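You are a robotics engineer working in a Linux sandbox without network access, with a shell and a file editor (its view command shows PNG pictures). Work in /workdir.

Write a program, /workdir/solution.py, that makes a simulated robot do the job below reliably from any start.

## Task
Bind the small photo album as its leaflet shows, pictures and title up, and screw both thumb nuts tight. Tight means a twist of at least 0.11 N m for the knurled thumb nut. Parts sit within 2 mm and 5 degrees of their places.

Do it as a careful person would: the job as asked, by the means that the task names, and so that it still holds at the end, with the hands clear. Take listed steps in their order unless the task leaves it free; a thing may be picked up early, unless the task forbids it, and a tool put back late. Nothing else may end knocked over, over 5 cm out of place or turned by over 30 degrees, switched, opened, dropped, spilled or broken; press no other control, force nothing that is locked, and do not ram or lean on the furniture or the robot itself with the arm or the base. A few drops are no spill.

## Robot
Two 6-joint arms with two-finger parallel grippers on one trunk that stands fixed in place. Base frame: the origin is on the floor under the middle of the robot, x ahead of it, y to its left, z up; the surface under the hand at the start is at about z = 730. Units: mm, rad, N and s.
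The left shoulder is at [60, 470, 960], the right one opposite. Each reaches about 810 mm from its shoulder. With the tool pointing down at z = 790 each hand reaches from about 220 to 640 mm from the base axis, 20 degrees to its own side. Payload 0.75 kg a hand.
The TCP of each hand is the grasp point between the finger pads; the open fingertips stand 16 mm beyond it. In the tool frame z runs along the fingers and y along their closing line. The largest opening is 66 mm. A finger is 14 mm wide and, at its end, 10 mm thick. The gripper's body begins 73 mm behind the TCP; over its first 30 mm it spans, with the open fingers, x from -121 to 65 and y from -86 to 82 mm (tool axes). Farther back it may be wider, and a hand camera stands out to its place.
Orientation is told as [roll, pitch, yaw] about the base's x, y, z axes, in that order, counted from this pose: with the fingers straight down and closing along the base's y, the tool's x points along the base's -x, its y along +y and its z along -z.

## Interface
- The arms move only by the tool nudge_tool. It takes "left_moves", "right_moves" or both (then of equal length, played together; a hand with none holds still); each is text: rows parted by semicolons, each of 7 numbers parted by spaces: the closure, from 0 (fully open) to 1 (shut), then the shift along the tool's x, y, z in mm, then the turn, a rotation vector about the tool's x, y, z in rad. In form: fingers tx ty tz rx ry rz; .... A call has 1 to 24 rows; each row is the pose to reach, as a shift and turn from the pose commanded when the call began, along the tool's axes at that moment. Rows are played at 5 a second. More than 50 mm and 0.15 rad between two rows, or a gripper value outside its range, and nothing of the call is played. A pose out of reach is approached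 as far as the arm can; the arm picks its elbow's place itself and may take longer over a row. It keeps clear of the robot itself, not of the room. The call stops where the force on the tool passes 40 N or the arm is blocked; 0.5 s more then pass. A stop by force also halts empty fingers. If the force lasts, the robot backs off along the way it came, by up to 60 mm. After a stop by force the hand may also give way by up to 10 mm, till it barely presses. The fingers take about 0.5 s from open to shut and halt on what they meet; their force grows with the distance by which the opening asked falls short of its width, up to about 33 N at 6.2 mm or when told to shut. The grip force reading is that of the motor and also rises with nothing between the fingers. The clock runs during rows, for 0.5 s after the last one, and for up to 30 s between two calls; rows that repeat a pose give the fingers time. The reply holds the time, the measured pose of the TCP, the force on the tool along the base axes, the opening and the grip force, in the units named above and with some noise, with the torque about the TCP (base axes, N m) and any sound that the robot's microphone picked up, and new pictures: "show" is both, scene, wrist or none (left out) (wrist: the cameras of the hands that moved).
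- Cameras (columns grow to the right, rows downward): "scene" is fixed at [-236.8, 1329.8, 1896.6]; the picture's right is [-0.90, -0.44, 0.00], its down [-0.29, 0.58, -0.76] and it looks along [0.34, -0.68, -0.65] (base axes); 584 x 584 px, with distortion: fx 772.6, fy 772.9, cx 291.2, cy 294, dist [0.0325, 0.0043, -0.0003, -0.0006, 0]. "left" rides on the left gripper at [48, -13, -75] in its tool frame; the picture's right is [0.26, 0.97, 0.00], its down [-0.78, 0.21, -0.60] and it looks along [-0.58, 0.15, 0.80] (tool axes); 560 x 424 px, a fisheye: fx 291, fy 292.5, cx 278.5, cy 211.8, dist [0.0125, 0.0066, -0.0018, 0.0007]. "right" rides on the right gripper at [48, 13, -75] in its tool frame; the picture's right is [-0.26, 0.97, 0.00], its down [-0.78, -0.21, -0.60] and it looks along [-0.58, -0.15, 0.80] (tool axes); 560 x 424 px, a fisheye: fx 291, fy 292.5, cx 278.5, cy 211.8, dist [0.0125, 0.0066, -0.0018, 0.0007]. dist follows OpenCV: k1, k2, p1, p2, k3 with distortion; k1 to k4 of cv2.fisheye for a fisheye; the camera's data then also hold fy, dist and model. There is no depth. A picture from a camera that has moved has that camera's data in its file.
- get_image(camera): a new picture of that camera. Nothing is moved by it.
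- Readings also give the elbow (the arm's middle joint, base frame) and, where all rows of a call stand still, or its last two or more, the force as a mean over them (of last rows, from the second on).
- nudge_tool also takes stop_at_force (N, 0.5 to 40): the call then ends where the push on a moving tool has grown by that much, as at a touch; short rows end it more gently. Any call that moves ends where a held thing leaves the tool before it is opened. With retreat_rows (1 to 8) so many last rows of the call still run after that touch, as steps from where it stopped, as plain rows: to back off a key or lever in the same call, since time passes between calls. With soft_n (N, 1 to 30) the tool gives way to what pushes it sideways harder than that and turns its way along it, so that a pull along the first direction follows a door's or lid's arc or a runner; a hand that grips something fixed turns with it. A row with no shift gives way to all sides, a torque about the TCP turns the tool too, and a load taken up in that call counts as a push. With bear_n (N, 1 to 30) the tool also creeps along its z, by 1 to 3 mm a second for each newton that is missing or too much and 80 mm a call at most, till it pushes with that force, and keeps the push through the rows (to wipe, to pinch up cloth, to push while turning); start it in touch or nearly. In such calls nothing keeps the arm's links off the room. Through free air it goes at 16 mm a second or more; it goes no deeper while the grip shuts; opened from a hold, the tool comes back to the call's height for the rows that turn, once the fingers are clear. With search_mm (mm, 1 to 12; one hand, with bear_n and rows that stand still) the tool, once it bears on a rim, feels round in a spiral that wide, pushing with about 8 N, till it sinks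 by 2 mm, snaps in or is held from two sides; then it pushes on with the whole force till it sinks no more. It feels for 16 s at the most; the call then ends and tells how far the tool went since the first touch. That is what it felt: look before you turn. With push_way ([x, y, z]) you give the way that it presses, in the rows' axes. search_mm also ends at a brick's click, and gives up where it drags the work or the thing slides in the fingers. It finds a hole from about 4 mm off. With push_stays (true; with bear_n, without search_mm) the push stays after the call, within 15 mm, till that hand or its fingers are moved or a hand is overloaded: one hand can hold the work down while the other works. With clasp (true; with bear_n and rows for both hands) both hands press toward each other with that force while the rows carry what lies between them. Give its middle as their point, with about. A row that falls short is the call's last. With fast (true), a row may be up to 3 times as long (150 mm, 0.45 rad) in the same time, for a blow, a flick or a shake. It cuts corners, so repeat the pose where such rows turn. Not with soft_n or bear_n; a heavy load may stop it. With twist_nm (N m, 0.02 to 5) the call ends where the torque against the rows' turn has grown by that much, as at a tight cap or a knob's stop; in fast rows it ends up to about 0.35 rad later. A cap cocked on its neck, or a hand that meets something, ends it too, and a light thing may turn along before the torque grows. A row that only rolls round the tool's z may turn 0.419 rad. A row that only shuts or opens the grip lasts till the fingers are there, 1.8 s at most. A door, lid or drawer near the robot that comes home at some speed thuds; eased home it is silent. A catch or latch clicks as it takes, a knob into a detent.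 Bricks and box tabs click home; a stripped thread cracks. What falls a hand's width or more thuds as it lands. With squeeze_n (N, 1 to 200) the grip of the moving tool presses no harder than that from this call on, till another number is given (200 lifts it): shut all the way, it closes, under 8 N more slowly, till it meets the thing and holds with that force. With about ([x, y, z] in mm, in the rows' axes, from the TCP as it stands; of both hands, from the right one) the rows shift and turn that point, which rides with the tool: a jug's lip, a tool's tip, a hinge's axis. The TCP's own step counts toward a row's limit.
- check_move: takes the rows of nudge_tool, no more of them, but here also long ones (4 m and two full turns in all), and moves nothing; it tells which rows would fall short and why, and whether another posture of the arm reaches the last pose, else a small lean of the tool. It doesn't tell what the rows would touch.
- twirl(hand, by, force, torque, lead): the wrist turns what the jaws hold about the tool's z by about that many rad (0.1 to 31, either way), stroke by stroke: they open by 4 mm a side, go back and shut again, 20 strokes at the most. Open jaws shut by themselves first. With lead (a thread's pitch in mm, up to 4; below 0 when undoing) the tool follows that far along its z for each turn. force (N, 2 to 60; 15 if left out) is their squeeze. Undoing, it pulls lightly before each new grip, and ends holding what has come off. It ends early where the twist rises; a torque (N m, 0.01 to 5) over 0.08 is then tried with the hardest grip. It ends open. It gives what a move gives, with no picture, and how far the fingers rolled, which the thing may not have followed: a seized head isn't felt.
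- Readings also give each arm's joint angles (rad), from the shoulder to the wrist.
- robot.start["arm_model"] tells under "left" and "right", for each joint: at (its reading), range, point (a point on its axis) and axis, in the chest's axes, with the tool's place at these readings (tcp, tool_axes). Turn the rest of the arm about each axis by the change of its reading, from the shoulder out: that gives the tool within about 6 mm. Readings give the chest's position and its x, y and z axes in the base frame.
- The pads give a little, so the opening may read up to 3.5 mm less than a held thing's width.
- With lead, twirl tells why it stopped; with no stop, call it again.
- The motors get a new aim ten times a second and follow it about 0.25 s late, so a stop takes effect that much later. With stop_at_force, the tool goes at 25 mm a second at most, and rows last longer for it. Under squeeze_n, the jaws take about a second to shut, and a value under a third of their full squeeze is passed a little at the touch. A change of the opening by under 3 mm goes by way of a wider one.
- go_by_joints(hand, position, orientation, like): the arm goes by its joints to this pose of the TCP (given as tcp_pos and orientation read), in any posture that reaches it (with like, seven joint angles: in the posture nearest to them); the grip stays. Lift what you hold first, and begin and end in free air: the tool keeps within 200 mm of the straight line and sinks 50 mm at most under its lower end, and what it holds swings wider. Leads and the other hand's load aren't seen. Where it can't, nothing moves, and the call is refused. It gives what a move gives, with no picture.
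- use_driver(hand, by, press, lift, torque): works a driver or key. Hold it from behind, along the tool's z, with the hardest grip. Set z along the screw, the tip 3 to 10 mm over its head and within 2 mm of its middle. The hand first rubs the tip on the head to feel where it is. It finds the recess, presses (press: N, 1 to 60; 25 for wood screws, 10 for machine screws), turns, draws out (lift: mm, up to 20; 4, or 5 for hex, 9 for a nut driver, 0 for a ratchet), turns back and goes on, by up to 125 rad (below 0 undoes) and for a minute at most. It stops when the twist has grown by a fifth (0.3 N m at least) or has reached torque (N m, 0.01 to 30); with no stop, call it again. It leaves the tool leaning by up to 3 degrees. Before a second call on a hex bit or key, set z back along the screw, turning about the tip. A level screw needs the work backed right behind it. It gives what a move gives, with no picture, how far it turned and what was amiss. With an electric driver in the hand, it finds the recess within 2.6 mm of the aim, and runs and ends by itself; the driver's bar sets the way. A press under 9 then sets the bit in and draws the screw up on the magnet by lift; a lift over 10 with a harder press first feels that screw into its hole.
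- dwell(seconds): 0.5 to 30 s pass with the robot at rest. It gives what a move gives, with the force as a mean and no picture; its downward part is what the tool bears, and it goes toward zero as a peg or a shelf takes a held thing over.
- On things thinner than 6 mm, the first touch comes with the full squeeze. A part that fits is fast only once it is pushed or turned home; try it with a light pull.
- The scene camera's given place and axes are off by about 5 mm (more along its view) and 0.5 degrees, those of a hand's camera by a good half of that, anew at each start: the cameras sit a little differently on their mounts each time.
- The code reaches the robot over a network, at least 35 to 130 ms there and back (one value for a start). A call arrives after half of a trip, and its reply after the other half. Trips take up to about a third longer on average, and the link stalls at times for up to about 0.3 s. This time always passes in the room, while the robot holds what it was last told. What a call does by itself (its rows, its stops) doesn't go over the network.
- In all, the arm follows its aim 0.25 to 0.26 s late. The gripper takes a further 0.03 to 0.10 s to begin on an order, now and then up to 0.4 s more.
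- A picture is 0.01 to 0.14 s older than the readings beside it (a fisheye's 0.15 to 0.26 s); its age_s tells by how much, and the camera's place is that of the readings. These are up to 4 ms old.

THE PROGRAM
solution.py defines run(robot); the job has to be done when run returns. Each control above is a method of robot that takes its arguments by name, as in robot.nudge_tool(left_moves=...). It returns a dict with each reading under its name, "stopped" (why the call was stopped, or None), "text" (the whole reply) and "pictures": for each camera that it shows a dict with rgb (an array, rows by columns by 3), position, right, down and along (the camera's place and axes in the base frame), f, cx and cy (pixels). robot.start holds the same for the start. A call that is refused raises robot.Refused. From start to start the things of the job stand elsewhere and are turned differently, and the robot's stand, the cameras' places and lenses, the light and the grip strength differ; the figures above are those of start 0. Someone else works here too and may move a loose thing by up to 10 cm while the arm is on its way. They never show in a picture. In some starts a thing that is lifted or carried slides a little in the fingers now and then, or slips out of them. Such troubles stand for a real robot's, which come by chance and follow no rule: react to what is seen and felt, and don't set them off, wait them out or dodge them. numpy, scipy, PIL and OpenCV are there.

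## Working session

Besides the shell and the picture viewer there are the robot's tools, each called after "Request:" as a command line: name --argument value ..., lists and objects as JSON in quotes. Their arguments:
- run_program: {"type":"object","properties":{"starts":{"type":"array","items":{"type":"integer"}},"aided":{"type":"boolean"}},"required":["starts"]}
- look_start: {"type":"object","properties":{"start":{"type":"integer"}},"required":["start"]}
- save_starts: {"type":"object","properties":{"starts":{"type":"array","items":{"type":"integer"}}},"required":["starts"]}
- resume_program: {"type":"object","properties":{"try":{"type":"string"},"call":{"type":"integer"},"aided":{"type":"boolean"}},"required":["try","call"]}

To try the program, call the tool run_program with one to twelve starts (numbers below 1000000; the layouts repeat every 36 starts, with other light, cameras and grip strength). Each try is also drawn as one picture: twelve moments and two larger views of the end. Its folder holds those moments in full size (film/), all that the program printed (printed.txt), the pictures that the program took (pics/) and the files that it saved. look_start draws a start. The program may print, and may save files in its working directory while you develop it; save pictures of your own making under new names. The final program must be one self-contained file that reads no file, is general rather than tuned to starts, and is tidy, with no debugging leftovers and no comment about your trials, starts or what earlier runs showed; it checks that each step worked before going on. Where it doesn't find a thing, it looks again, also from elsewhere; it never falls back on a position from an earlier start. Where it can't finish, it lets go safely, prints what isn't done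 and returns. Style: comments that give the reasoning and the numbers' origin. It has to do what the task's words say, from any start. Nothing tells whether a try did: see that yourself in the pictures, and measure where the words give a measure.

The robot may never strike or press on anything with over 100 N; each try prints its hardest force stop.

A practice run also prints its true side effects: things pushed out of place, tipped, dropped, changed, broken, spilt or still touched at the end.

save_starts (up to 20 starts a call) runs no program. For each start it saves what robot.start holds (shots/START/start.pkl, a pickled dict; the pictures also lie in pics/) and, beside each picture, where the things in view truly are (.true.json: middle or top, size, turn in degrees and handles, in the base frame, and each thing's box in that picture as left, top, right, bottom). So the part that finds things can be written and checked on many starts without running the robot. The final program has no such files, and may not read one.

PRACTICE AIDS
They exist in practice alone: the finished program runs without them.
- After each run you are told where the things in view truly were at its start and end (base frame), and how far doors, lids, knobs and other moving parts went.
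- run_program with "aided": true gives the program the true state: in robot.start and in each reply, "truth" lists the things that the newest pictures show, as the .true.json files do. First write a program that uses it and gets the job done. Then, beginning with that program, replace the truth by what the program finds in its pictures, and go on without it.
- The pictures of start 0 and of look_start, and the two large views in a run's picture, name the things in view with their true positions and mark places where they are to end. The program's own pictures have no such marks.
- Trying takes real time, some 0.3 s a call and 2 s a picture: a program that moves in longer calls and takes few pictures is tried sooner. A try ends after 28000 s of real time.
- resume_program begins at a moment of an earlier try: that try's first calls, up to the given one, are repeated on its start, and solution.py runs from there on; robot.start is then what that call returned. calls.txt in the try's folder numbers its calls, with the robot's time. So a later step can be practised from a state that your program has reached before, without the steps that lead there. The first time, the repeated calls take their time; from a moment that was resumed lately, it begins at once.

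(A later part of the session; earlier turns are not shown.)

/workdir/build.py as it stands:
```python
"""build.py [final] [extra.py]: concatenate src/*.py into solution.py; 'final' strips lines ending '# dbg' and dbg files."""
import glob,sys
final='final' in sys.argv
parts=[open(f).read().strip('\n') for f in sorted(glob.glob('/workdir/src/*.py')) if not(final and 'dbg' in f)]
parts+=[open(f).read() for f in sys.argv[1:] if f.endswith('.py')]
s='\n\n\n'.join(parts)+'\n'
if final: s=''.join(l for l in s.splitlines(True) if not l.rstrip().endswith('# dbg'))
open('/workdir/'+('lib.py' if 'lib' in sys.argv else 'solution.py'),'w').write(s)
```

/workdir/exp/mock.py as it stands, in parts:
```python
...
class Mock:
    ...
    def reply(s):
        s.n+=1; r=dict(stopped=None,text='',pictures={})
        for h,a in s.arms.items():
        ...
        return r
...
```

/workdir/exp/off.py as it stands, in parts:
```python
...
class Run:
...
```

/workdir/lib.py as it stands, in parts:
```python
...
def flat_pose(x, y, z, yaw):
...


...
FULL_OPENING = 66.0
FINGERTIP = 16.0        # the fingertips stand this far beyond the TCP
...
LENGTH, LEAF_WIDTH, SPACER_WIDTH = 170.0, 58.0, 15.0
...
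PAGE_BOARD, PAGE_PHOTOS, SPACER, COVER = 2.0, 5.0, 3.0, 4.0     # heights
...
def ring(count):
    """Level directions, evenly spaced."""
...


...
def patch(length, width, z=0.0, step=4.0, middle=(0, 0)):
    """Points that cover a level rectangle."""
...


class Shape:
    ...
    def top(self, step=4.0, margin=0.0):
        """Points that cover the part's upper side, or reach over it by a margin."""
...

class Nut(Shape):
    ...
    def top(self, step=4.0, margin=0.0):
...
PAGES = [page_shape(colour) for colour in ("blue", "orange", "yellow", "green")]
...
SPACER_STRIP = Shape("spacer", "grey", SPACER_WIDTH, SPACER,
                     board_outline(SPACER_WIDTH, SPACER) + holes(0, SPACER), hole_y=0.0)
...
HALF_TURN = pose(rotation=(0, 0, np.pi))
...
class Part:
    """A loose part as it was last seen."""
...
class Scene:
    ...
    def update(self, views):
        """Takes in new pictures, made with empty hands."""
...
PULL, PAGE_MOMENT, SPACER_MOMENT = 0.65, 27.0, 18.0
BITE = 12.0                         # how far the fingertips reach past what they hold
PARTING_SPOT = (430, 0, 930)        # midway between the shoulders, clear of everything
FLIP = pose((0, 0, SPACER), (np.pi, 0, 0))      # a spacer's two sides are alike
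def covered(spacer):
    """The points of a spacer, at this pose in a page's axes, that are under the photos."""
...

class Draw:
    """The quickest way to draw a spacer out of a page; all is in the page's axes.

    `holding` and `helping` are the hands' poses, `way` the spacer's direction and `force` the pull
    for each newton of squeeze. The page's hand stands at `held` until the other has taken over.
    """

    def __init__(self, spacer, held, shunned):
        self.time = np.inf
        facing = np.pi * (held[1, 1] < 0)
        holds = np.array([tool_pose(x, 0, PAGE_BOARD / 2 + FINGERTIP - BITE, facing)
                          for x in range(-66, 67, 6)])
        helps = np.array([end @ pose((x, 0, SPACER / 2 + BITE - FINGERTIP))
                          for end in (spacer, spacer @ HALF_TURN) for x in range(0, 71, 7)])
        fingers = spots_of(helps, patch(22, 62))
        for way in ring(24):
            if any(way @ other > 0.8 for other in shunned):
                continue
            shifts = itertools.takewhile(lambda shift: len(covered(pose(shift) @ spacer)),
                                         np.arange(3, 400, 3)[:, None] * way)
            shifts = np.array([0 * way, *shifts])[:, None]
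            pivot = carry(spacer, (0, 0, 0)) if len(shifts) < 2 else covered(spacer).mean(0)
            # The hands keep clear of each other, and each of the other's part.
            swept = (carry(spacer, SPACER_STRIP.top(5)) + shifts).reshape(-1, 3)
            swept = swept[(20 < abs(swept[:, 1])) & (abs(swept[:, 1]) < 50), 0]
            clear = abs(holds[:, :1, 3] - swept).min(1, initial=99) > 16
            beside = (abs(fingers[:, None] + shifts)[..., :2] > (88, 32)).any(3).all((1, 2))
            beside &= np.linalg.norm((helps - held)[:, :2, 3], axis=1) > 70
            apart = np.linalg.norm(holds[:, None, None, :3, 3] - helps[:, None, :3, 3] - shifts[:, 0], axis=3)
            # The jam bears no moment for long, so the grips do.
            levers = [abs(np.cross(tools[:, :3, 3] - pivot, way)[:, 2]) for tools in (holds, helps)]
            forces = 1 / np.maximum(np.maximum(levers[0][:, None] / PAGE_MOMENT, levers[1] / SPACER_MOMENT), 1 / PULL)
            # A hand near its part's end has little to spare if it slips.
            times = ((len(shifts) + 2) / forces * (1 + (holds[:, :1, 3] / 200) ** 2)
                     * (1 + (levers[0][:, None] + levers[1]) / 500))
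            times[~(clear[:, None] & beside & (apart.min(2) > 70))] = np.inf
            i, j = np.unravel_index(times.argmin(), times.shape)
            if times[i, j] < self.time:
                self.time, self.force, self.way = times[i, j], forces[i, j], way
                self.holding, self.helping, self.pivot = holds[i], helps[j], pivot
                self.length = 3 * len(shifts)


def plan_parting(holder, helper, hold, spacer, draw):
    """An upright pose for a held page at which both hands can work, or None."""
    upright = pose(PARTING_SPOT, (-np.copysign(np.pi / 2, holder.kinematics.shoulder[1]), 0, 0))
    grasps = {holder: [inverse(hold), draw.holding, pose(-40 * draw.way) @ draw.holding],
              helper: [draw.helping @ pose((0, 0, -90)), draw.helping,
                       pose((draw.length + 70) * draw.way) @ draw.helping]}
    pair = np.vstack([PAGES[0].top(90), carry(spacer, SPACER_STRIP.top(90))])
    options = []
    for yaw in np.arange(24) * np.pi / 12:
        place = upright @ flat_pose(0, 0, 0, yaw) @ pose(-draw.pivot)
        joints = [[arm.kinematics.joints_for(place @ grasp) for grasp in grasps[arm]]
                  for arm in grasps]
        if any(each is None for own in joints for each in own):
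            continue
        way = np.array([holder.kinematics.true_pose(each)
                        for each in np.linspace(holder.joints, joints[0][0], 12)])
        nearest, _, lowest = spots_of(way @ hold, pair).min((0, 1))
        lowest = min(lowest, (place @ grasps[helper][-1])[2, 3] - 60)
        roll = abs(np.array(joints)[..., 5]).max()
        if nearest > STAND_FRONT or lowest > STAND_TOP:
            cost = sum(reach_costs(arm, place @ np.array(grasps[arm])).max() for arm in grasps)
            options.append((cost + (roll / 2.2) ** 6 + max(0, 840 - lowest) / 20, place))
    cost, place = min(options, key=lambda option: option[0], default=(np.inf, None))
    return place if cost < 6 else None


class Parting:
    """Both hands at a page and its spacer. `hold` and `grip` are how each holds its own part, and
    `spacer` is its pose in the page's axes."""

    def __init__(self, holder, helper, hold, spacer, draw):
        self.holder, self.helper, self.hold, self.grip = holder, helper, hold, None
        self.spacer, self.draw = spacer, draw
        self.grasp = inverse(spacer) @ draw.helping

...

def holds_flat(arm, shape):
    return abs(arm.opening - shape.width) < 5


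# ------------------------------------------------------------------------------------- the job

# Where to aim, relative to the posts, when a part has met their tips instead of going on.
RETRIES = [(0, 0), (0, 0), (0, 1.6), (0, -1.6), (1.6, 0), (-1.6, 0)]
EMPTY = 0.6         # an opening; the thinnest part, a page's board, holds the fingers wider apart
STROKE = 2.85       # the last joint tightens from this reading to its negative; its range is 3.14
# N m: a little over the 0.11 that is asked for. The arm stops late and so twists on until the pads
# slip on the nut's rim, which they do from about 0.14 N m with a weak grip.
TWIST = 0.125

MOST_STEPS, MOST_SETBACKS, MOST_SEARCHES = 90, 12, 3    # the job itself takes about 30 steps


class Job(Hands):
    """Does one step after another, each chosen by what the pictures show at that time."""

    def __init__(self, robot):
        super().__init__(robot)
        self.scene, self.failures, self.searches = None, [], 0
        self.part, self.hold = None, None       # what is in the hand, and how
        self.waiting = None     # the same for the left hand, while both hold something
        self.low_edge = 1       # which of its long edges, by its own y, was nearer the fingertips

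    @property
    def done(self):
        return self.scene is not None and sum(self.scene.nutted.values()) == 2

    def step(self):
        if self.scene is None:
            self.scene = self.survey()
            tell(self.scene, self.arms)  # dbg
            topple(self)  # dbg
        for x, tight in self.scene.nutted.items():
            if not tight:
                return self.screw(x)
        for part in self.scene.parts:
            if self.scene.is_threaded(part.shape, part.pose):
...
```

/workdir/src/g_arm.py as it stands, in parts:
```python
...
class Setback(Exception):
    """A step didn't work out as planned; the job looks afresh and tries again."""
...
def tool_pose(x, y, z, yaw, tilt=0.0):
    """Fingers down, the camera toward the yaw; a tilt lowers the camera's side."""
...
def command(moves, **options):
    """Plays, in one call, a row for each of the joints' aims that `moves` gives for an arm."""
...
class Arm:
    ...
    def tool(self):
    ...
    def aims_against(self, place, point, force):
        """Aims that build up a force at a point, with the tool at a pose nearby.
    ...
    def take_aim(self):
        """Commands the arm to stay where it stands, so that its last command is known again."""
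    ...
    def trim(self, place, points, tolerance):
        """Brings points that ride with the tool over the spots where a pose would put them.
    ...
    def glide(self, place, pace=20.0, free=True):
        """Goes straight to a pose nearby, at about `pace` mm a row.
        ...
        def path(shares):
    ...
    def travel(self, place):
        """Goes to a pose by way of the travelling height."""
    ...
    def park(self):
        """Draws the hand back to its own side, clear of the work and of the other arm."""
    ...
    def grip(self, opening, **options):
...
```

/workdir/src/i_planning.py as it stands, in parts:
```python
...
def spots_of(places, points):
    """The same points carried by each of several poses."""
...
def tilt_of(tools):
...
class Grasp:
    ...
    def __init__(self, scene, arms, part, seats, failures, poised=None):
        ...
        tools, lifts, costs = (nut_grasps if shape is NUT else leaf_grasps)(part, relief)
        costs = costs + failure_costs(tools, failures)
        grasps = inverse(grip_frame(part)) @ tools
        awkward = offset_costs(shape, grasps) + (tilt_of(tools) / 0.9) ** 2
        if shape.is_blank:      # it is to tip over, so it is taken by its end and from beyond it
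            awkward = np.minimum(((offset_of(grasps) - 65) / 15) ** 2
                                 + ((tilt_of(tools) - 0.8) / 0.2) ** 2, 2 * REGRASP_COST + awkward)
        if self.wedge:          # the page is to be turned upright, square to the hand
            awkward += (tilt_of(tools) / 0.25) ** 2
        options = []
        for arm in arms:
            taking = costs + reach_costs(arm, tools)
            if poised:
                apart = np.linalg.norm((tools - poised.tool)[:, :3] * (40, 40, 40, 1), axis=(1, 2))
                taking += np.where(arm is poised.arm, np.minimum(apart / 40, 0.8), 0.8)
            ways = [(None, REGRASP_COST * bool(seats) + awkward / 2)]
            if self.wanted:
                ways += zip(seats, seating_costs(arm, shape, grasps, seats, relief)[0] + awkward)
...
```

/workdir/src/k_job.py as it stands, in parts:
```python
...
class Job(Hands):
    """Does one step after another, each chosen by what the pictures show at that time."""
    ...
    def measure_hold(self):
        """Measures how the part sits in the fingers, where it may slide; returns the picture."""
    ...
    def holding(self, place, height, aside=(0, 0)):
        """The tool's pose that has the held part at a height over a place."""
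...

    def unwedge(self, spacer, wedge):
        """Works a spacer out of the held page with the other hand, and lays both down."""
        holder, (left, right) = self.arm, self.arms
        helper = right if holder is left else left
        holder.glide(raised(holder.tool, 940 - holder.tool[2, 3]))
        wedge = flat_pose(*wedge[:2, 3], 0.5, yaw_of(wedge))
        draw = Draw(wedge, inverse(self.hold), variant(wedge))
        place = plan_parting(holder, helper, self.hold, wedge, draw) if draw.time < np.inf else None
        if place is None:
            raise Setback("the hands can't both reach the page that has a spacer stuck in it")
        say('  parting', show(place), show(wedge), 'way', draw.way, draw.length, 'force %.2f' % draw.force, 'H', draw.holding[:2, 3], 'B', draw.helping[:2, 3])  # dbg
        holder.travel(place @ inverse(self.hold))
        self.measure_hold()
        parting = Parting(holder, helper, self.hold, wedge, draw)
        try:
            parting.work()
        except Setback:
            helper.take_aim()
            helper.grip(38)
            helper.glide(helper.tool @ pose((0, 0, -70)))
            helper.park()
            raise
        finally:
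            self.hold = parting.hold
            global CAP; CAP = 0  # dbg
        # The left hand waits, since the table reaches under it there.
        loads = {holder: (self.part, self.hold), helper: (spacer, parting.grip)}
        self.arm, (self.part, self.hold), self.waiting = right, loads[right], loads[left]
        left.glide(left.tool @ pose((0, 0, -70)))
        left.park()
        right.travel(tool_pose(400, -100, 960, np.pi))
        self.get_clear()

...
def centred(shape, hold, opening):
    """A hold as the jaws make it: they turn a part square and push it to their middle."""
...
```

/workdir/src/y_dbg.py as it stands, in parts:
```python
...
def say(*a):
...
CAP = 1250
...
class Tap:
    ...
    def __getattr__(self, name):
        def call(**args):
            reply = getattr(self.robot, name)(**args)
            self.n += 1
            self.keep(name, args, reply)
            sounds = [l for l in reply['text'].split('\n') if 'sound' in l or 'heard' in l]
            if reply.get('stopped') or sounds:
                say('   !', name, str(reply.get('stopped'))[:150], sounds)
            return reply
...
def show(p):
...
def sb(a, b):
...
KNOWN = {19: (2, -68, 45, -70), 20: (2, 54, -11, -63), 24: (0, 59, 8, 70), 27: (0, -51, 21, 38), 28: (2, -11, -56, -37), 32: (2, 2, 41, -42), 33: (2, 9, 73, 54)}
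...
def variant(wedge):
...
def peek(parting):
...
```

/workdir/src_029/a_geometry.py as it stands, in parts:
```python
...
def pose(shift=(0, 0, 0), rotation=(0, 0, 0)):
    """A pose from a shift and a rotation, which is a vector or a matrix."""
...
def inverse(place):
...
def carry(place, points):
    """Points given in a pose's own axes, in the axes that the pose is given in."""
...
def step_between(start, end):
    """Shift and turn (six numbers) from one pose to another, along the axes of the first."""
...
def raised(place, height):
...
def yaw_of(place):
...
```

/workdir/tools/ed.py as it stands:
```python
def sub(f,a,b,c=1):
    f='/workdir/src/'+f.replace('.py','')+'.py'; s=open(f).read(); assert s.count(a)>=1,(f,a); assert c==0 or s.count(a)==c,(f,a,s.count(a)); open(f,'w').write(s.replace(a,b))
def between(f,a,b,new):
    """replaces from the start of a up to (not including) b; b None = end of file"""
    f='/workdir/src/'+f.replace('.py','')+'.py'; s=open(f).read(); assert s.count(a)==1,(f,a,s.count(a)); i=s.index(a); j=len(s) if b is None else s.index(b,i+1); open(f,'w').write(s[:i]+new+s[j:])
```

```bash
cd /workdir; cat exp/mock.py; cat exp/w6.py; cat exp/off.py; cat src/d_shapes.py | sed -n 1,147p
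```

```text
"""Kinematic stand-in for the robot: arms go where they are told."""
from off import *
class Mock:
    Refused=RuntimeError; offline=True
    def __init__(s,R):
        s.offline=True; s.start=R.start; s.n=0; s.arms={a.side:a for a in R.arms}; s.q={h:a.joints.copy() for h,a in s.arms.items()}; s.w={'left':66.,'right':66.}; s.held={'left':0,'right':0}
        for a in R.arms: a.robot=s; a.aim=a.joints.copy()
        lib.LIVE[0]=s
    def reply(s):
        s.n+=1; r=dict(stopped=None,text='',pictures={})
        for h,a in s.arms.items():
            q=s.q[h]-a.leads(s.q[h]).mean(0); p=a.kinematics.read_pose(q)
            r.update({h+'_tcp_pos':p[:3,3],h+'_orientation':Rotation.from_matrix(p[:3,:3]@FINGERS_DOWN).as_euler('xyz'),h+'_joint angles':np.insert(q,2,0),h+'_gripper_width':max(s.w[h],s.held[h]),h+'_wrist_force':[0,0,0]})
        return r
    def nudge_tool(s,**k):
        for h,a in s.arms.items():
            if h+'_moves' in k:
                rows=np.array([[float(x) for x in r.split()] for r in k[h+'_moves'].split(';')]); assert len(rows)<=24,len(rows)
                p0=last=a.kinematics.read_pose(s.q[h])
                for r in rows:
                    p=stepped(p0,r[1:]); d=step_between(last,p); last=p
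                    assert np.linalg.norm(d[:3])<50 and (np.linalg.norm(d[3:])<.15 or np.linalg.norm(d[3:5])<.01),(h,d)
                    s.q[h]=a.kinematics.joints_for_reading(p,s.q[h]); s.w[h]=66*(1-r[0])
        return s.reply()
    def go_by_joints(s,hand,position,orientation,like):
        s.q[hand]=s.arms[hand].kinematics.joints_for_reading(pose(position,Rotation.from_euler('xyz',orientation).as_matrix()@FINGERS_DOWN),s.q[hand]); return s.reply()
import sys; sys.path.insert(0,'/workdir/exp')
from mock import *
lib.peek=lambda p:None
for k,hs in ((20,0),(33,1),(28,0)):
    R=Run('029_start33'); M=Mock(R); c,x,y,yaw=lib.KNOWN[k]
    j=Job.__new__(Job); j.arms=R.arms; j.scene=R.scene; j.waiting=None; j.low_edge=1
    for a in j.arms: a.park()
    j.arm=a=j.arms[hs]; M.held={a.side:57,j.arms[1-hs].side:14}
    pg=Part(PAGES[c],flat_pose(400,100-200*hs,746,1.+hs)); sp=Part(SPACER_STRIP,pg.pose@flat_pose(x,y,0.5,np.radians(yaw)))
    w=Wedge.between(pg,sp); j.part=pg; j.hold=inverse(raised(w.holding,8)); j.measure_hold=lambda:None
    a.travel(raised(pg.pose@w.holding,50)); a.grip(0); j.get_clear=lambda:None
    j.unwedge(sp,w); print(M.n)
"""Offline views of a recorded run: R=Run('022_start6'); R.view(call); R.scene (after survey); R.arms"""
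import sys,pickle,os,glob; sys.path.insert(0,'/workdir')
import lib
from lib import *
np.set_printoptions(precision=1,suppress=True,linewidth=200)
def load(d):
    out=[]
    with open(d+'/calls.pkl','rb') as f:
        while True:
            try: out.append(pickle.load(f))
            except EOFError: break
    return out
class Run:
    def __init__(s,name,fresh=False):
        s.d=d='/workdir/runs/'+name; s.C=load(d); s.start=s.C[0][3]; s.n=0; s.offline=True; s.Refused=RuntimeError
        files=sorted(glob.glob(d+'/pics/*.png'),key=lambda f:int(os.path.basename(f).split('_')[0])); files=[f for f in files if int(os.path.basename(f).split('_')[0])>0]
        s.file=dict(zip([c[0] for c in s.C[1:] if c[3]['pictures']],files))
        lib.LIVE[0]=s
        if os.path.exists(d+'/cal.pkl') and not fresh:
            s.arms=[Arm(s,h) for h in('left','right')]
            cal,jig=pickle.load(open(d+'/cal.pkl','rb'))
            for a,(e,c) in zip(s.arms,cal): a.kinematics.errors,a.cast=e,c
            s.scene=Scene(jig)
        else:
            s.hands=Hands(s); s.arms=s.hands.arms; s.scene=s.hands.survey()
            pickle.dump(([(a.kinematics.errors,a.cast) for a in s.arms],s.scene.jig),open(d+'/cal.pkl','wb'))
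    def reply(s,n):
        r=s.C[n][3]
        return dict(r,pictures={k:dict(p,rgb=cv2.imread(s.file[n])[...,::-1].copy()) for k,p in r['pictures'].items()})
    def nudge_tool(s,**a):
        if a.get('show'):
            s.n=min(n for n in s.file if n>s.last); s.last=s.n
        else: s.n=min(s.n+1,min(n for n in s.file if n>s.last)-1)
        return s.reply(s.n) if a.get('show') else s.C[s.n][3]
    last=0
    go_by_joints=nudge_tool
    def arm_at(s,n):
        a=s.C[n][2]; arm=s.arms[(a.get('hand') or ('left' if 'left_moves' in a else 'right'))=='right']; arm.read(s.C[n][3]); return arm
    def view(s,n):
        arm=s.arm_at(n); v=View(arm.kinematics,s.reply(n)['pictures'][arm.side],arm.joints,arm.opening); v.balance(arm.cast); v.number=n; return v
    def views(s,a,b): return [s.view(n) for n in s.file if a<=n<=b]
# ------------------------------------------------------------------------------ the parts' shapes

# A part's origin is the middle of its underside. For the leaves x runs along the length, and +y
# is the side of the holes. The sizes were measured on the parts.
TABLE, JIG_TOP = 730.0, 744.0
LENGTH, LEAF_WIDTH, SPACER_WIDTH = 170.0, 58.0, 15.0
HOLE_X, HOLE_Y, HOLE_RADIUS = 60.0, 21.5, 3.0
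PAGE_BOARD, PAGE_PHOTOS, SPACER, COVER = 2.0, 5.0, 3.0, 4.0     # heights
POST_TOP = 36.0                                                 # over the back cover's underside
NUT_WIDTH, NUT_HEIGHT, NUT_HEAD = 17.0, 13.0, 8.5               # the head's middle is that high
NUT_RIMS = ((7.6, 13.0), (8.5, 12.1), (8.5, 4.5), (5.5, 0.0))   # radius and height
NUT_SINKS = 3.5                                                 # over a post's tip, to the thread

# What an edge looks like: a step where the part's colour ends, the start of a white border, a
# thin bright line, or the mere end of a colour.
OUTLINE, WHITE, LINE, HUE = range(4)


def rectangle(x0, x1, y0, y1, z, look, wall=0.0, step=4.0, inward=False):
    """Edge points as rows of place (3), outward direction (2), look and the wall's height."""
    rows = []
    for start, end, outward in (((x0, y0), (x1, y0), (0, -1)), ((x0, y1), (x1, y1), (0, 1)),
                                ((x0, y0), (x0, y1), (-1, 0)), ((x1, y0), (x1, y1), (1, 0))):
        length = np.hypot(*np.subtract(end, start))
        count = max(5, int(length / step))
        for share in np.linspace(2.5 / length, 1 - 2.5 / length, count):
            spot = np.add(start, np.subtract(end, start) * share)
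            rows.append([*spot, z, *np.multiply(outward, -1 if inward else 1), look, wall])
    return rows


def ring(count):
    """Level directions, evenly spaced."""
    angles = np.arange(count) * 2 * np.pi / count
    return np.column_stack([np.cos(angles), np.sin(angles), np.zeros(count)])


def holes(y, thickness):
    return [[x + HOLE_RADIUS * c, y + HOLE_RADIUS * s, thickness, -c, -s, OUTLINE, thickness]
            for x in (-HOLE_X, HOLE_X) for c, s, _ in ring(10)]


def patch(length, width, z=0.0, step=4.0, middle=(0, 0)):
    """Points that cover a level rectangle."""
    spans = [at + np.linspace(-size / 2, size / 2, int(size / step) + 2)
             for at, size in zip(middle, (length, width))]
    return grid(*spans, z).reshape(-1, 3)


class Shape:
    """What is known of a kind of flat part: its size, its colour and the edges that show."""

    def __init__(self, name, colour, width, thickness, edges, hole_y=HOLE_Y, length=LENGTH):
        self.name, self.colour, self.hole_y = name, colour, hole_y
        self.length, self.width, self.thickness = length, width, thickness
        self.is_page, self.is_blank = name.endswith("page"), name.endswith("face down")
        self.height = PAGE_PHOTOS if self.is_page else thickness
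        edges = np.array(edges, float)
        self.points, self.looks, self.walls = edges[:, :3], edges[:, 5], edges[:, 6]
        self.outward = np.column_stack([edges[:, 3:5], np.zeros(len(edges))])
        self.holes = np.array([(x, hole_y, 0) for x in (-HOLE_X, HOLE_X)])
        # Points that are sure to show the part's own colour.
        self.core = patch(length - 10, 2, thickness, middle=(0, 0.9 * hole_y))

    def edges_from(self, eye):
        """The edge points for an eye, their outward and lengthwise directions, and which show."""
        points = self.points.copy()
        sight = eye - points
        facing = (sight * self.outward).sum(1) / np.maximum(sight[:, 2], 1)
        # A wall that faces the camera ends at its foot. On a page it is much darker than the top,
        # which makes two close edges, and the raised photos hide the far edges beside them.
        points[:, 2] -= self.walls * ((facing > 0) == (sight[:, 2] > 0))
        usable = (sight[:, 2] > 10) | (self is SPACER_STRIP)    # a spacer's two sides are alike
        if self.is_page:
            hidden = (facing < -0.6) & (points[:, 1] < 10)
            usable &= (self.looks != OUTLINE) | ((facing < 0.15) & ~hidden)
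        return points, self.outward, np.cross((0, 0, 1), self.outward), usable

    def top(self, step=4.0, margin=0.0):
        """Points that cover the part's upper side, or reach over it by a margin."""
        points = patch(self.length + 2 * margin, self.width + 2 * margin, self.thickness, step)
        points[(points[:, 1] < 8.5) & self.is_page, 2] = PAGE_PHOTOS
        return points


class Nut(Shape):
    """A thumb nut is round and may lie any way up, so its edges are those of its silhouette."""

    RIMS = np.vstack([ring(48) * radius + (0, 0, height) for radius, height in NUT_RIMS])

    def __init__(self):
        super().__init__("thumb nut", "brass", NUT_WIDTH, NUT_HEIGHT,
                         [[0, 0, 0, 0, 0, HUE, 0]] * 32, 0.0, NUT_WIDTH)
        self.holes, self.core = np.zeros((1, 3)), ring(6) * 3 + (0, 0, NUT_HEAD)

    def edges_from(self, eye):
        sight = unit(np.array([0, 0, NUT_HEAD]) - eye)
        outward = ring(len(self.looks)) @ np.linalg.svd(sight[None])[2][::-1]
        rays = self.RIMS - eye
        points = self.RIMS[np.argmax(rays @ outward.T / (rays @ sight)[:, None], 0)]
        return points, outward, np.cross(sight, outward), np.ones(len(points), bool)

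    def top(self, step=4.0, margin=0.0):
        layers = np.vstack([patch(*[NUT_WIDTH + 2 * margin] * 2, z, step)
                            for z in np.linspace(4, NUT_HEIGHT, int(9 / step) + 2)])
        return layers[np.hypot(*layers[:, :2].T) <= NUT_WIDTH / 2 + margin]


def board_outline(width, thickness):
    return rectangle(-LENGTH / 2, LENGTH / 2, -width / 2, width / 2, thickness, OUTLINE, thickness)


def page_shape(colour):
    photos = [row for x in (-54, 0, 54) for row in
              rectangle(x - 25.5, x + 25.5, -25.4, 7.6, PAGE_PHOTOS, WHITE, step=6, inward=True)]
    return Shape(colour + " page", colour, LEAF_WIDTH, PAGE_BOARD,
                 board_outline(LEAF_WIDTH, PAGE_BOARD) + photos + holes(HOLE_Y, PAGE_BOARD))


PAGES = [page_shape(colour) for colour in ("blue", "orange", "yellow", "green")]
BACK_COVER = Shape("back cover", "brown", LEAF_WIDTH, COVER, board_outline(LEAF_WIDTH, COVER))
FRONT_COVER = Shape("front cover", "brown", LEAF_WIDTH, COVER,
                    board_outline(LEAF_WIDTH, COVER) + holes(HOLE_Y, COVER)
                    + rectangle(-54, 54, -20.7, 2.0, COVER, LINE))
SPACER_STRIP = Shape("spacer", "grey", SPACER_WIDTH, SPACER,
                     board_outline(SPACER_WIDTH, SPACER) + holes(0, SPACER), hole_y=0.0)
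NUT = Nut()
# A leaf that has slipped from the fingers may land face down, and then shows a plain board.
BLANKS = {leaf: Shape(leaf.name + " face down", leaf.colour, LEAF_WIDTH, leaf.thickness,
                      board_outline(LEAF_WIDTH, leaf.thickness) + holes(HOLE_Y, leaf.thickness))
          for leaf in [*PAGES, FRONT_COVER]}

# The leaflet's order, from the back cover up.
LEAVES = [shape for page in PAGES for shape in (page, SPACER_STRIP)] + [FRONT_COVER]

# The wooden fixtures, as level patches: length, width, height above the table and middle.
REST_WIDTH, REST_LENGTHS, REST_BOARD, RAIL_HEIGHT = 92.0, (430.0, 156.0), 6.0, 16.0
JIG = [(210, 92, 14, (0, 0))] + [piece for a in (-1, 1) for piece in (
    (35, 10, 19, (a * 62.5, 34.5)), (35, 10, 19, (a * 62.5, -34.5)),    # blocks beside the cover
    (10, 40, 19, (a * 90, 0)), (24, 26, 16, (a * 117, 0)),              # end block and bracket
    (5, 5, JIG_TOP - TABLE + POST_TOP, (a * HOLE_X, HOLE_Y)))]


def rest_patches(length):
    """A rest is a board with a rail along each side."""
    rails = [(length, 12, RAIL_HEIGHT, (0, y)) for y in (-40, 40)]
    return [(length, REST_WIDTH, REST_BOARD, (0, 0))] + rails
```

```bash
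cd /workdir; python build.py lib >/dev/null; cat > exp/w5.py <<'EOF'
import sys; sys.path.insert(0,'/workdir/exp')
from off import *
np.set_printoptions(precision=2,suppress=True,linewidth=200)
import time
for k,(c,x,y,yaw) in lib.KNOWN.items():
    w=flat_pose(x,y,0.5,np.radians(yaw))
    for sh in ([],[way for way in ring(24) if abs(way @ w[:3, 0]) < 0.65]):
        t=time.time(); d=Draw(w,tool_pose(-np.sign(covered(w).mean(0)[0])*300,0,14,0),sh)
        if d.time==np.inf: print(k,'none'); continue
        print(k,'pivot',d.pivot[:2],'way',d.way[:2],d.length,'F %.1f'%(33*d.force),'H',d.holding[0,3],'B',d.helping[:2,3],'at %.0f'%np.linalg.norm((d.helping-w)[:2,3]),'secs %.0f'%(d.length/(33*d.force*.0055)),'%.1f s'%(time.time()-t))
EOF
cd exp; OMP_NUM_THREADS=1 python w5.py
cat > /tmp/dw.py <<'EOF'
import numpy as np, cv2
K={19: (2, -68, 45, -70), 20: (2, 54, -11, -63), 24: (0, 59, 8, 70), 27: (0, -51, 21, 38), 28: (2, -11, -56, -37), 32: (2, 2, 41, -42), 33: (2, 9, 73, 54)}
ims=[]
for k,(c,x,y,a) in K.items():
    im=np.full((340,340,3),255,np.uint8)
    P=lambda p:np.int32(np.array(p)*[1,-1]*1.1+170)
    R=lambda x0,x1,y0,y1:np.array([(x0,y0),(x1,y0),(x1,y1),(x0,y1)],float)
    cv2.fillPoly(im,[P(R(-85,85,-29,29))],(120,220,240)); cv2.fillPoly(im,[P(R(-81,81,-27,8.5))],(200,160,160))
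    for s in(-60,60): cv2.circle(im,tuple(P((s,21.5))),3,(0,0,0),-1)
    a=np.radians(a); M=np.array([[np.cos(a),-np.sin(a)],[np.sin(a),np.cos(a)]])
    cv2.polylines(im,[P(R(-85,85,-7.5,7.5)@M.T+(x,y))],True,(0,0,0),1)
    for s in(-60,60): cv2.circle(im,tuple(P(M@(s,0)+(x,y))),3,(0,0,255),-1)
    cv2.putText(im,str(k),(5,20),0,.6,(0,0,0)); ims.append(im)
ims.append(np.full_like(im,255))
cv2.imwrite('/tmp/a.png',np.vstack([np.hstack(ims[:4]),np.hstack(ims[4:])]))
EOF
python /tmp/dw.py
```

```text
19 pivot [-48.26  -9.28] way [-0.26  0.97] 48 F 21.4 H -12.0 B [-70.39  51.58] at 7 secs 407 0.5 s
19 pivot [-48.26  -9.28] way [-0.26  0.97] 48 F 21.4 H -12.0 B [-70.39  51.58] at 7 secs 407 0.1 s
20 pivot [53.1  -9.24] way [ 0.87 -0.5 ] 75 F 21.4 H -6.0 B [ 76.25 -54.66] at 49 secs 637 0.6 s
20 pivot [53.1  -9.24] way [ 0.71 -0.71] 105 F 21.4 H -6.0 B [ 76.25 -54.66] at 49 secs 890 0.2 s
24 pivot [52.69 -9.34] way [ 0.97 -0.26] 42 F 11.6 H -6.0 B [ 35.06 -57.78] at 70 secs 660 0.6 s
24 pivot [52.69 -9.34] way [0.26 0.97] 87 F 21.4 H 12.0 B [75.76 54.04] at 49 secs 741 0.1 s
27 pivot [-71.92   1.26] way [-1.  0.] 27 F 9.5 H 36.0 B [ 4.16 64.1 ] at 70 secs 519 0.5 s
27 pivot [-71.92   1.26] way [0.87 0.5 ] 93 F 16.2 H 36.0 B [ 4.16 64.1 ] at 70 secs 1045 0.1 s
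28 pivot [-63.2  -15.42] way [ 0.5  -0.87] 33 F 12.2 H 12.0 B [ 11.36 -72.85] at 28 secs 490 0.5 s
28 pivot [-63.2  -15.42] way [ 0.71 -0.71] 42 F 13.9 H 12.0 B [ 11.36 -72.85] at 28 secs 549 0.1 s
32 pivot [51.25 -4.23] way [-0.71  0.71] 45 F 15.2 H -36.0 B [-34.41  73.79] at 49 secs 539 0.4 s
32 pivot [51.25 -4.23] way [-0.71  0.71] 45 F 15.2 H -36.0 B [-34.41  73.79] at 49 secs 539 0.1 s
33 pivot [-36.67   5.13] way [0.26 0.97] 9 F 21.4 H -60.0 B [ 0.77 61.67] at 14 secs 76 0.4 s
33 pivot [-36.67   5.13] way [0.5  0.87] 12 F 21.4 H -60.0 B [ 0.77 61.67] at 14 secs 102 0.1 s
```

View /tmp/a.png

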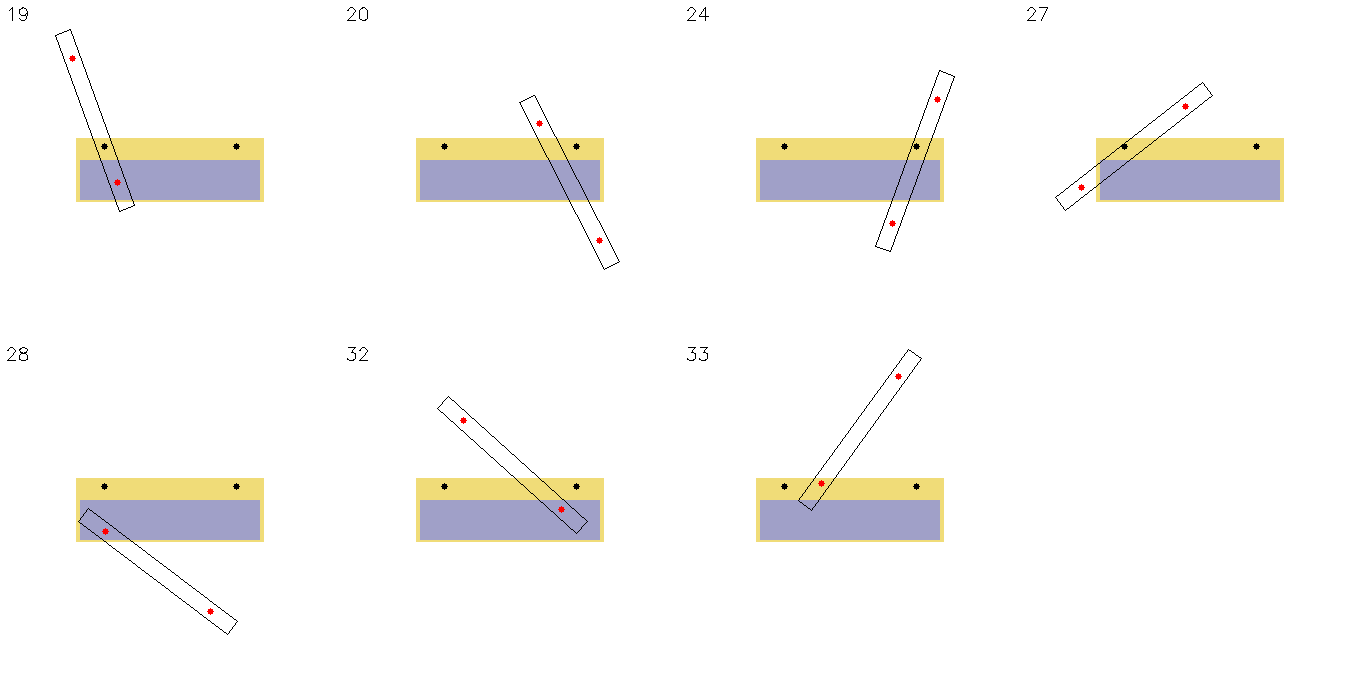

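```bash
cd /workdir
PYTHONPATH=tools python - <<'EOF'
from ed import *
between('jj_parting','class Draw:','def plan_parting','''class Draw:
    """The quickest way to draw a spacer out of a page; all is in the page's axes.

    `holding` and `helping` are the hands' poses, `way` the spacer's direction and `force` the pull
    for each newton of squeeze. The page's hand stands at `held` until the other has taken over.
    """

    def __init__(self, spacer, held=pose((999, 0, 0)), shunned=()):
        self.spacer = spacer = flat_pose(*spacer[:2, 3], 0.5, yaw_of(spacer))
        self.time, self.holding = np.inf, np.eye(4)
        holds = np.array([tool_pose(x, 0, PAGE_BOARD / 2 + FINGERTIP - BITE,
                                    np.pi * (held[1, 1] < 0)) for x in range(-66, 67, 6)])
        helps = np.array([end @ pose((x, 0, SPACER / 2 + BITE - FINGERTIP))
                          for end in (spacer, spacer @ HALF_TURN) for x in range(0, 71, 7)])
        helps = helps[np.linalg.norm((helps - held)[:, :2, 3], axis=1) > HANDS_APART]
        fingers, pivot = spots_of(helps, patch(22, 62)), pivot_of(spacer)
        for way in ring(24):
            if not len(helps) or any(way @ other > 0.8 for other in shunned):
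                continue
            shifts = itertools.takewhile(lambda shift: len(covered(pose(shift) @ spacer)),
                                         np.arange(3, 400, 3)[:, None] * way)
            shifts = np.array([0 * way, *shifts])[:, None]
            # The hands keep clear of each other, and each of the other's part.
            swept = (carry(spacer, SPACER_STRIP.top(5)) + shifts).reshape(-1, 3)
            swept = swept[(20 < abs(swept[:, 1])) & (abs(swept[:, 1]) < 50), 0]
            clear = abs(holds[:, :1, 3] - swept).min(1, initial=99) > 16
            beside = (abs(fingers[:, None] + shifts)[..., :2] > (88, 32)).any(3).all((1, 2))
            apart = np.linalg.norm(holds[:, None, None, :3, 3] - helps[:, None, :3, 3]
                                   - shifts[:, 0], axis=3).min(2) > HANDS_APART
            # The jam bears no moment for long, so the grips do.
            on_page, on_spacer = (abs(np.cross(tools[:, :3, 3] - pivot, way)[:, 2])
                                  for tools in (holds, helps))
            forces = 1 / np.maximum(on_page[:, None] / PAGE_MOMENT,
                                    np.maximum(on_spacer / SPACER_MOMENT, 1 / PULL))
            # A hand near its part's end has little to spare if it slips.
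            times = ((len(shifts) + 2) / forces * (1 + (holds[:, :1, 3] / 200) ** 2)
                     * (1 + (on_page[:, None] + on_spacer) / 500))
            times[~(clear[:, None] & beside & apart)] = np.inf
            i, j = np.unravel_index(times.argmin(), times.shape)
            if times[i, j] < self.time:
                self.time, self.force, self.length = times[i, j], forces[i, j], 3 * len(shifts)
                self.holding, self.helping, self.way = holds[i], helps[j], way


''')
sub('jj_parting','''

class Draw:''','''

def pivot_of(spacer):
    """Where the jam holds a spacer."""
    points = covered(spacer)
    return points.mean(0) if len(points) else np.clip(spacer[:3, 3], (-81, -27, 2), (81, 8.5, 2))


class Draw:''')
sub('jj_parting','''PARTING_SPOT = (430, 0, 930) ''','''CREEP = 0.16                        # how far each newton draws the spacer in half a minute
HANDS_APART = 70.0                  # across the page, so that the grippers' bodies don't meet
PARTING_SPOT = (430, 0, 930) ''')
sub('jj_parting','def plan_parting(holder, helper, hold, spacer, draw):','def plan_parting(holder, helper, hold, draw):')
sub('jj_parting','''carry(spacer, SPACER_STRIP.top(90))''','''carry(draw.spacer, SPACER_STRIP.top(90))''')
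sub('jj_parting','''pose(-draw.pivot)''','''pose(-pivot_of(draw.spacer))''')
between('jj_parting','class Parting:',None,'''def holds_flat(arm, shape):
    return abs(arm.opening - shape.width) < 5


class Parting:
    """Both hands at a page and its spacer. `hold` and `grip` are how each holds its own part, and
    `spacer` is its pose in the page's axes."""

    def __init__(self, holder, helper, hold, draw):
        self.holder, self.helper, self.hold, self.grip = holder, helper, hold, None
        self.spacer, self.draw = draw.spacer, draw

    @property
    def page(self):
        return self.holder.tool @ self.hold

    def read(self, reply):
        """Takes both arms' readings, and returns where they have the spacer in the page's axes."""
        self.holder.read(reply)
        self.helper.read(reply)
        return inverse(self.page) @ self.helper.tool @ self.grip @ FLIP

    def take(self, arm, part, grasp, shape):
        """Has a hand let go, draw back and take a deep grip on a part that the other holds up."""
        place = part @ grasp
        before = place @ pose((0, 0, -BITE - 12))
        arm.grip(min(FULL_OPENING, shape.width + 23))
        arm.glide(arm.tool @ pose((0, 0, min(0, step_between(arm.tool, before)[2]))), 8, free=False)
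        arm.glide(before, 10)
        arm.trim(before, [(0, 0, FINGERTIP)], 2)
        arm.glide(place, 6, free=False)
        arm.relax()
        arm.grip(0)
        say('  taken', shape.name, sb(place, arm.tool), arm.opening, arm.squeeze)  # dbg
        if not holds_flat(arm, shape):
            raise Setback(f"the {arm.side} hand missed its grip on a page and its spacer")
        return centred(shape, inverse(arm.tool) @ part, shape.width)

    def take_spacer(self):
        grasp = inverse(self.draw.spacer @ FLIP) @ self.draw.helping
        self.grip = self.take(self.helper, self.page @ self.spacer @ FLIP, grasp, SPACER_STRIP)
        self.spacer = self.read(self.helper.last)

    def take_page(self):
        page = self.helper.tool @ self.grip @ FLIP @ inverse(self.spacer)
        self.hold = self.take(self.holder, page, self.draw.holding, PAGES[0])
        self.spacer = self.read(self.holder.last)

    def pull(self, place, newtons):
        """Pulls for half a minute with the page at a pose; returns how far the spacer has come."""
        holder, helper = self.holder, self.helper
        force, point = place[:3, :3] @ self.draw.way * newtons, carry(place, pivot_of(self.spacer))
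        helping = place @ self.spacer @ FLIP @ inverse(self.grip)
        command({holder: holder.aims_against(place @ inverse(self.hold), point, -force),
                 helper: helper.aims_against(helping, point, force)})
        now = self.read(holder.robot.dwell(seconds=30))
        say('  pull', 'now', show(now)[[0, 1, 2, 5]], 'in', len(covered(self.spacer)), 'F', (place[:3, :3].T @ force).round(), (place[:3, :3].T @ holder.last[holder.side + '_wrist_force']).round(), (place[:3, :3].T @ holder.last[helper.side + '_wrist_force']).round(), holder.opening, helper.opening)  # dbg
        return (now - self.spacer)[:3, 3] * (1, 1, 0)

    def relax(self):
        for arm in (self.holder, self.helper):
            arm.relax()
        self.read(self.helper.last)

    def work(self):
        """Goes on till the hands spring apart, and returns True; or till the spacer stalls."""
        holder, helper, draw = self.holder, self.helper, self.draw
        helper.grip(SPACER_WIDTH + 23)
        helper.travel(self.page @ draw.helping @ pose((0, 0, -90)))
        self.take_spacer()
        self.take_page()
        peek(self)  # dbg
        place, newtons = self.page, draw.force * min(holder.squeeze, helper.squeeze)
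        paces = [1.0] * 3       # as shares of what is to be expected
        while sum(paces[-3:]) > 0.6 and len(paces) < 60:
            step = self.pull(place, newtons)
            if len(paces) % 6 == 5: peek(self)  # dbg
            if not holds_flat(holder, PAGES[0]) or not holds_flat(helper, SPACER_STRIP):
                self.relax()
                (self.take_spacer if holds_flat(holder, PAGES[0]) else self.take_page)()
                newtons *= 0.75
                paces.append(0.1)
            elif np.linalg.norm(step) > max(8, 0.6 * newtons):
                helper.glide(pose(place[:3, :3] @ draw.way * 30) @ helper.tool, 10)
                peek(self)  # dbg
                return True
            else:
                self.spacer = pose(step) @ self.spacer
                paces.append(step @ draw.way / (CREEP * newtons))
        peek(self)  # dbg
        self.relax()
        return False
''')
between('k_job','    def unwedge(self, spacer, wedge):','        # The left hand waits','''    def unwedge(self, spacer, wedge):
        """Works a spacer out of the held page with the other hand, and lays both down."""
        holder, (left, right), shunned = self.arm, self.arms, []
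        shunned = variant(wedge)  # dbg
        helper = right if holder is left else left
        holder.glide(raised(holder.tool, 940 - holder.tool[2, 3]))
        for _ in range(4):
            draw = Draw(wedge, inverse(self.hold), shunned)
            place = plan_parting(holder, helper, self.hold, draw) if draw.time < np.inf else None
            if place is None:
                raise Setback("the hands can't both reach the page that has a spacer stuck in it")
            say('  parting', show(place), show(wedge), 'way', draw.way, draw.length, 'force %.2f' % draw.force, 'H', draw.holding[:2, 3], 'B', draw.helping[:2, 3])  # dbg
            holder.travel(place @ inverse(self.hold))
            self.measure_hold()
            parting, apart = Parting(holder, helper, self.hold, draw), False
            try:
                apart = parting.work()
            finally:
                self.hold, wedge = parting.hold, parting.spacer
                global CAP; CAP = 0  # dbg
                if not apart:
                    helper.take_aim()
                    helper.grip(SPACER_WIDTH + 23)
                    helper.glide(helper.tool @ pose((0, 0, -70)))
                    helper.park()
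            if apart:
                break
            shunned.append(draw.way)
            if holder.robot.last_time > 1000: raise Setback('time')  # dbg
        else:
            raise Setback("a spacer stays stuck in a page")
''')
sub('i_planning','''            awkward += (tilt_of(tools) / 0.25) ** 2
''','''            holding = Draw(inverse(part.pose) @ self.wedge.pose).holding
            awkward += (tilt_of(tools) / 0.25) ** 2 + ((grasps - holding)[:, 0, 3] / 15) ** 2
''')
sub('y_dbg','''            self.n += 1
''','''            self.n += 1
            self.last_time = reply.get('time', 0)
''')
EOF
grep -n "def pose" -A8 src/a_geometry.py; cat build.py; cat exp/w6.py
```

```text
33:def pose(shift=(0, 0, 0), rotation=(0, 0, 0)):
34-    """A pose from a shift and a rotation, which is a vector or a matrix."""
35-    result = np.eye(4)
36-    result[:3, :3] = turn(rotation) if np.ndim(rotation) == 1 else rotation
37-    result[:3, 3] = shift
38-    return result
39-
40-
41-def inverse(place):
"""build.py [final] [extra.py]: concatenate src/*.py into solution.py; 'final' strips lines ending '# dbg' and dbg files."""
import glob,sys
final='final' in sys.argv
parts=[open(f).read().strip('\n') for f in sorted(glob.glob('/workdir/src/*.py')) if not(final and 'dbg' in f)]
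parts+=[open(f).read() for f in sys.argv[1:] if f.endswith('.py')]
s='\n\n\n'.join(parts)+'\n'
if final: s=''.join(l for l in s.splitlines(True) if not l.rstrip().endswith('# dbg'))
open('/workdir/'+('lib.py' if 'lib' in sys.argv else 'solution.py'),'w').write(s)
import sys; sys.path.insert(0,'/workdir/exp')
from mock import *
lib.peek=lambda p:None
for k,hs in ((20,0),(33,1),(28,0)):
    R=Run('029_start33'); M=Mock(R); c,x,y,yaw=lib.KNOWN[k]
    j=Job.__new__(Job); j.arms=R.arms; j.scene=R.scene; j.waiting=None; j.low_edge=1
    for a in j.arms: a.park()
    j.arm=a=j.arms[hs]; M.held={a.side:57,j.arms[1-hs].side:14}
    pg=Part(PAGES[c],flat_pose(400,100-200*hs,746,1.+hs)); sp=Part(SPACER_STRIP,pg.pose@flat_pose(x,y,0.5,np.radians(yaw)))
    w=Wedge.between(pg,sp); j.part=pg; j.hold=inverse(raised(w.holding,8)); j.measure_hold=lambda:None
    a.travel(raised(pg.pose@w.holding,50)); a.grip(0); j.get_clear=lambda:None
    j.unwedge(sp,w); print(M.n)
```

```bash
cd /workdir; python build.py lib; cat > exp/w6.py <<'EOF'
import sys; sys.path.insert(0,'/workdir/exp')
from mock import *
lib.peek=lambda p:None
Mock.dwell=lambda s,seconds:s.reply()
old=Mock.reply
def reply(s):
    r=old(s); r.update(left_gripper_force=33,right_gripper_force=33,left_wrist_force=np.zeros(3),right_wrist_force=np.zeros(3)); return r
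Mock.reply=reply; Mock.last_time=0
lib.say=lambda *a: print(*a) if 'trim' not in a[0] and 'taken' not in a[0] else None
for k in lib.KNOWN:
  for hs,f in ((0,0),(1,1),(1,0)):
    R=Run('029_start33'); M=Mock(R); c,x,y,yaw=lib.KNOWN[k]
    j=Job.__new__(Job); j.arms=R.arms; j.scene=R.scene; j.waiting=None; j.low_edge=1
    for a in j.arms: a.park()
    j.arm=a=j.arms[hs]; M.held={a.side:57,j.arms[1-hs].side:14}
    pg=Part(PAGES[c],flat_pose(400,100-200*hs,746,1.+hs+np.pi*f)); w=flat_pose(x,y,0.5,np.radians(yaw)); sp=Part(SPACER_STRIP,pg.pose@w)
    h=Draw(w).holding@pose(rotation=(0,0,np.pi*f)); j.part=pg; j.hold=inverse(raised(h,8)); j.measure_hold=lambda:None
    a.travel(raised(pg.pose@h,50)); a.grip(0); j.get_clear=lambda:None
    print(k,hs,f,end=' ')
    try: j.unwedge(sp,w); print(M.n)
    except Setback as e: print('FAIL',e)
EOF
cd exp; OMP_NUM_THREADS=1 timeout 500 python w6.py 2>&1 | cut -c1-200 | grep -v "^  pull" | tail -50
```

```text
19 0 0   parting [381.   -2.  926.5  90.   15.  180. ] [-68.   45.    0.5   0.   -0.  -70. ] way [-0.3  1.   0. ] 48 force 0.65 H [-12.   0.] B [-70.4  51.6]
34
19 1 1   parting [457.6   2.  970.7  90.  -45.    0. ] [-68.   45.    0.5   0.   -0.  -70. ] way [-0.3  1.   0. ] 48 force 0.65 H [-12.   0.] B [-70.4  51.6]
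33
19 1 0   parting [457.6   2.  970.7  90.  -45.    0. ] [-68.   45.    0.5   0.   -0.  -70. ] way [-0.3  1.   0. ] 48 force 0.65 H [-12.   0.] B [-70.4  51.6]
32
20 0 0   parting [399.   -2.  885.9 -90.  -45.   -0. ] [ 54.  -11.    0.5   0.   -0.  -63. ] way [ 0.9 -0.5  0. ] 75 force 0.65 H [-6.  0.] B [ 76.2 -54.7]
35
20 1 1   parting [ 474.1    2.   961.   -90.    45.  -180. ] [ 54.  -11.    0.5   0.   -0.  -63. ] way [ 0.9 -0.5  0. ] 75 force 0.65 H [-6.  0.] B [ 76.2 -54.7]
32
20 1 0   parting [ 474.1    2.   961.   -90.    45.  -180. ] [ 54.  -11.    0.5   0.   -0.  -63. ] way [ 0.9 -0.5  0. ] 75 force 0.65 H [-6.  0.] B [ 76.2 -54.7]
33
24 0 0   parting [376.7  -2.  934.6 -90.   15.    0. ] [59.   8.   0.5  0.  -0.  70. ] way [ 1.  -0.3  0. ] 42 force 0.35 H [-6.  0.] B [ 35.1 -57.8]
34
24 1 1   parting [ 464.4    2.   971.   -90.    60.  -180. ] [59.   8.   0.5  0.  -0.  70. ] way [ 1.  -0.3  0. ] 42 force 0.35 H [-6.  0.] B [ 35.1 -57.8]
32
24 1 0   parting [ 473.9    2.   960.7  -90.    45.  -180. ] [59.   8.   0.5  0.  -0.  70. ] way [ 1.  -0.3  0. ] 42 force 0.35 H [-6.  0.] B [ 35.1 -57.8]
33
27 0 0   parting [358.1  -2.  928.7  90.    0.  180. ] [-51.   21.    0.5   0.   -0.   38. ] way [-1.  0.  0.] 27 force 0.29 H [36.  0.] B [ 4.2 64.1]
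34
27 1 1   parting [467.1   2.  991.7  90.  -60.    0. ] [-51.   21.    0.5   0.   -0.   38. ] way [-1.  0.  0.] 27 force 0.29 H [36.  0.] B [ 4.2 64.1]
34
27 1 0   parting [467.1   2.  991.7  90.  -60.    0. ] [-51.   21.    0.5   0.   -0.   38. ] way [-1.  0.  0.] 27 force 0.29 H [36.  0.] B [ 4.2 64.1]
33
28 0 0   parting [485.6  -2.  963.8 -90.  -45.   -0. ] [-11.  -56.    0.5   0.   -0.  -37. ] way [ 0.5 -0.9  0. ] 33 force 0.37 H [12.  0.] B [ 11.4 -72.9]
35
28 1 1   parting [366.8   2.  914.6 -90.   -0.  180. ] [-11.  -56.    0.5   0.   -0.  -37. ] way [ 0.5 -0.9  0. ] 33 force 0.37 H [12.  0.] B [ 11.4 -72.9]
32
28 1 0   parting [ 372.9    2.   898.7  -90.    15.  -180. ] [-11.  -56.    0.5   0.   -0.  -37. ] way [ 0.5 -0.9  0. ] 33 force 0.37 H [12.  0.] B [ 11.4 -72.9]
34
32 0 0   parting [463.2  -2.  969.2  90.   45.  180. ] [  2.   41.    0.5   0.   -0.  -42. ] way [-0.7  0.7  0. ] 45 force 0.46 H [-36.   0.] B [-34.4  73.8]
35
32 1 1   parting [379.4   2.  920.8  90.  -15.    0. ] [  2.   41.    0.5   0.   -0.  -42. ] way [-0.7  0.7  0. ] 45 force 0.46 H [-36.   0.] B [-34.4  73.8]
33
32 1 0   parting [383.5   2.  908.   90.  -30.    0. ] [  2.   41.    0.5   0.   -0.  -42. ] way [-0.7  0.7  0. ] 45 force 0.46 H [-36.   0.] B [-34.4  73.8]
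32
33 0 0   parting [434.5  -2.  966.7 -90.  -75.   -0. ] [ 9.  73.   0.5  0.  -0.  54. ] way [0.3 1.  0. ] 9 force 0.65 H [-60.   0.] B [ 0.8 61.7]
34
33 1 1   parting [466.7   2.  934.5  90.  -15.    0. ] [ 9.  73.   0.5  0.  -0.  54. ] way [0.3 1.  0. ] 9 force 0.65 H [-60.   0.] B [ 0.8 61.7]
35
33 1 0   parting [466.7   2.  934.5  90.  -15.    0. ] [ 9.  73.   0.5  0.  -0.  54. ] way [0.3 1.  0. ] 9 force 0.65 H [-60.   0.] B [ 0.8 61.7]
33
```

```bash
cd /workdir; python build.py
```

```text
(no output)
```

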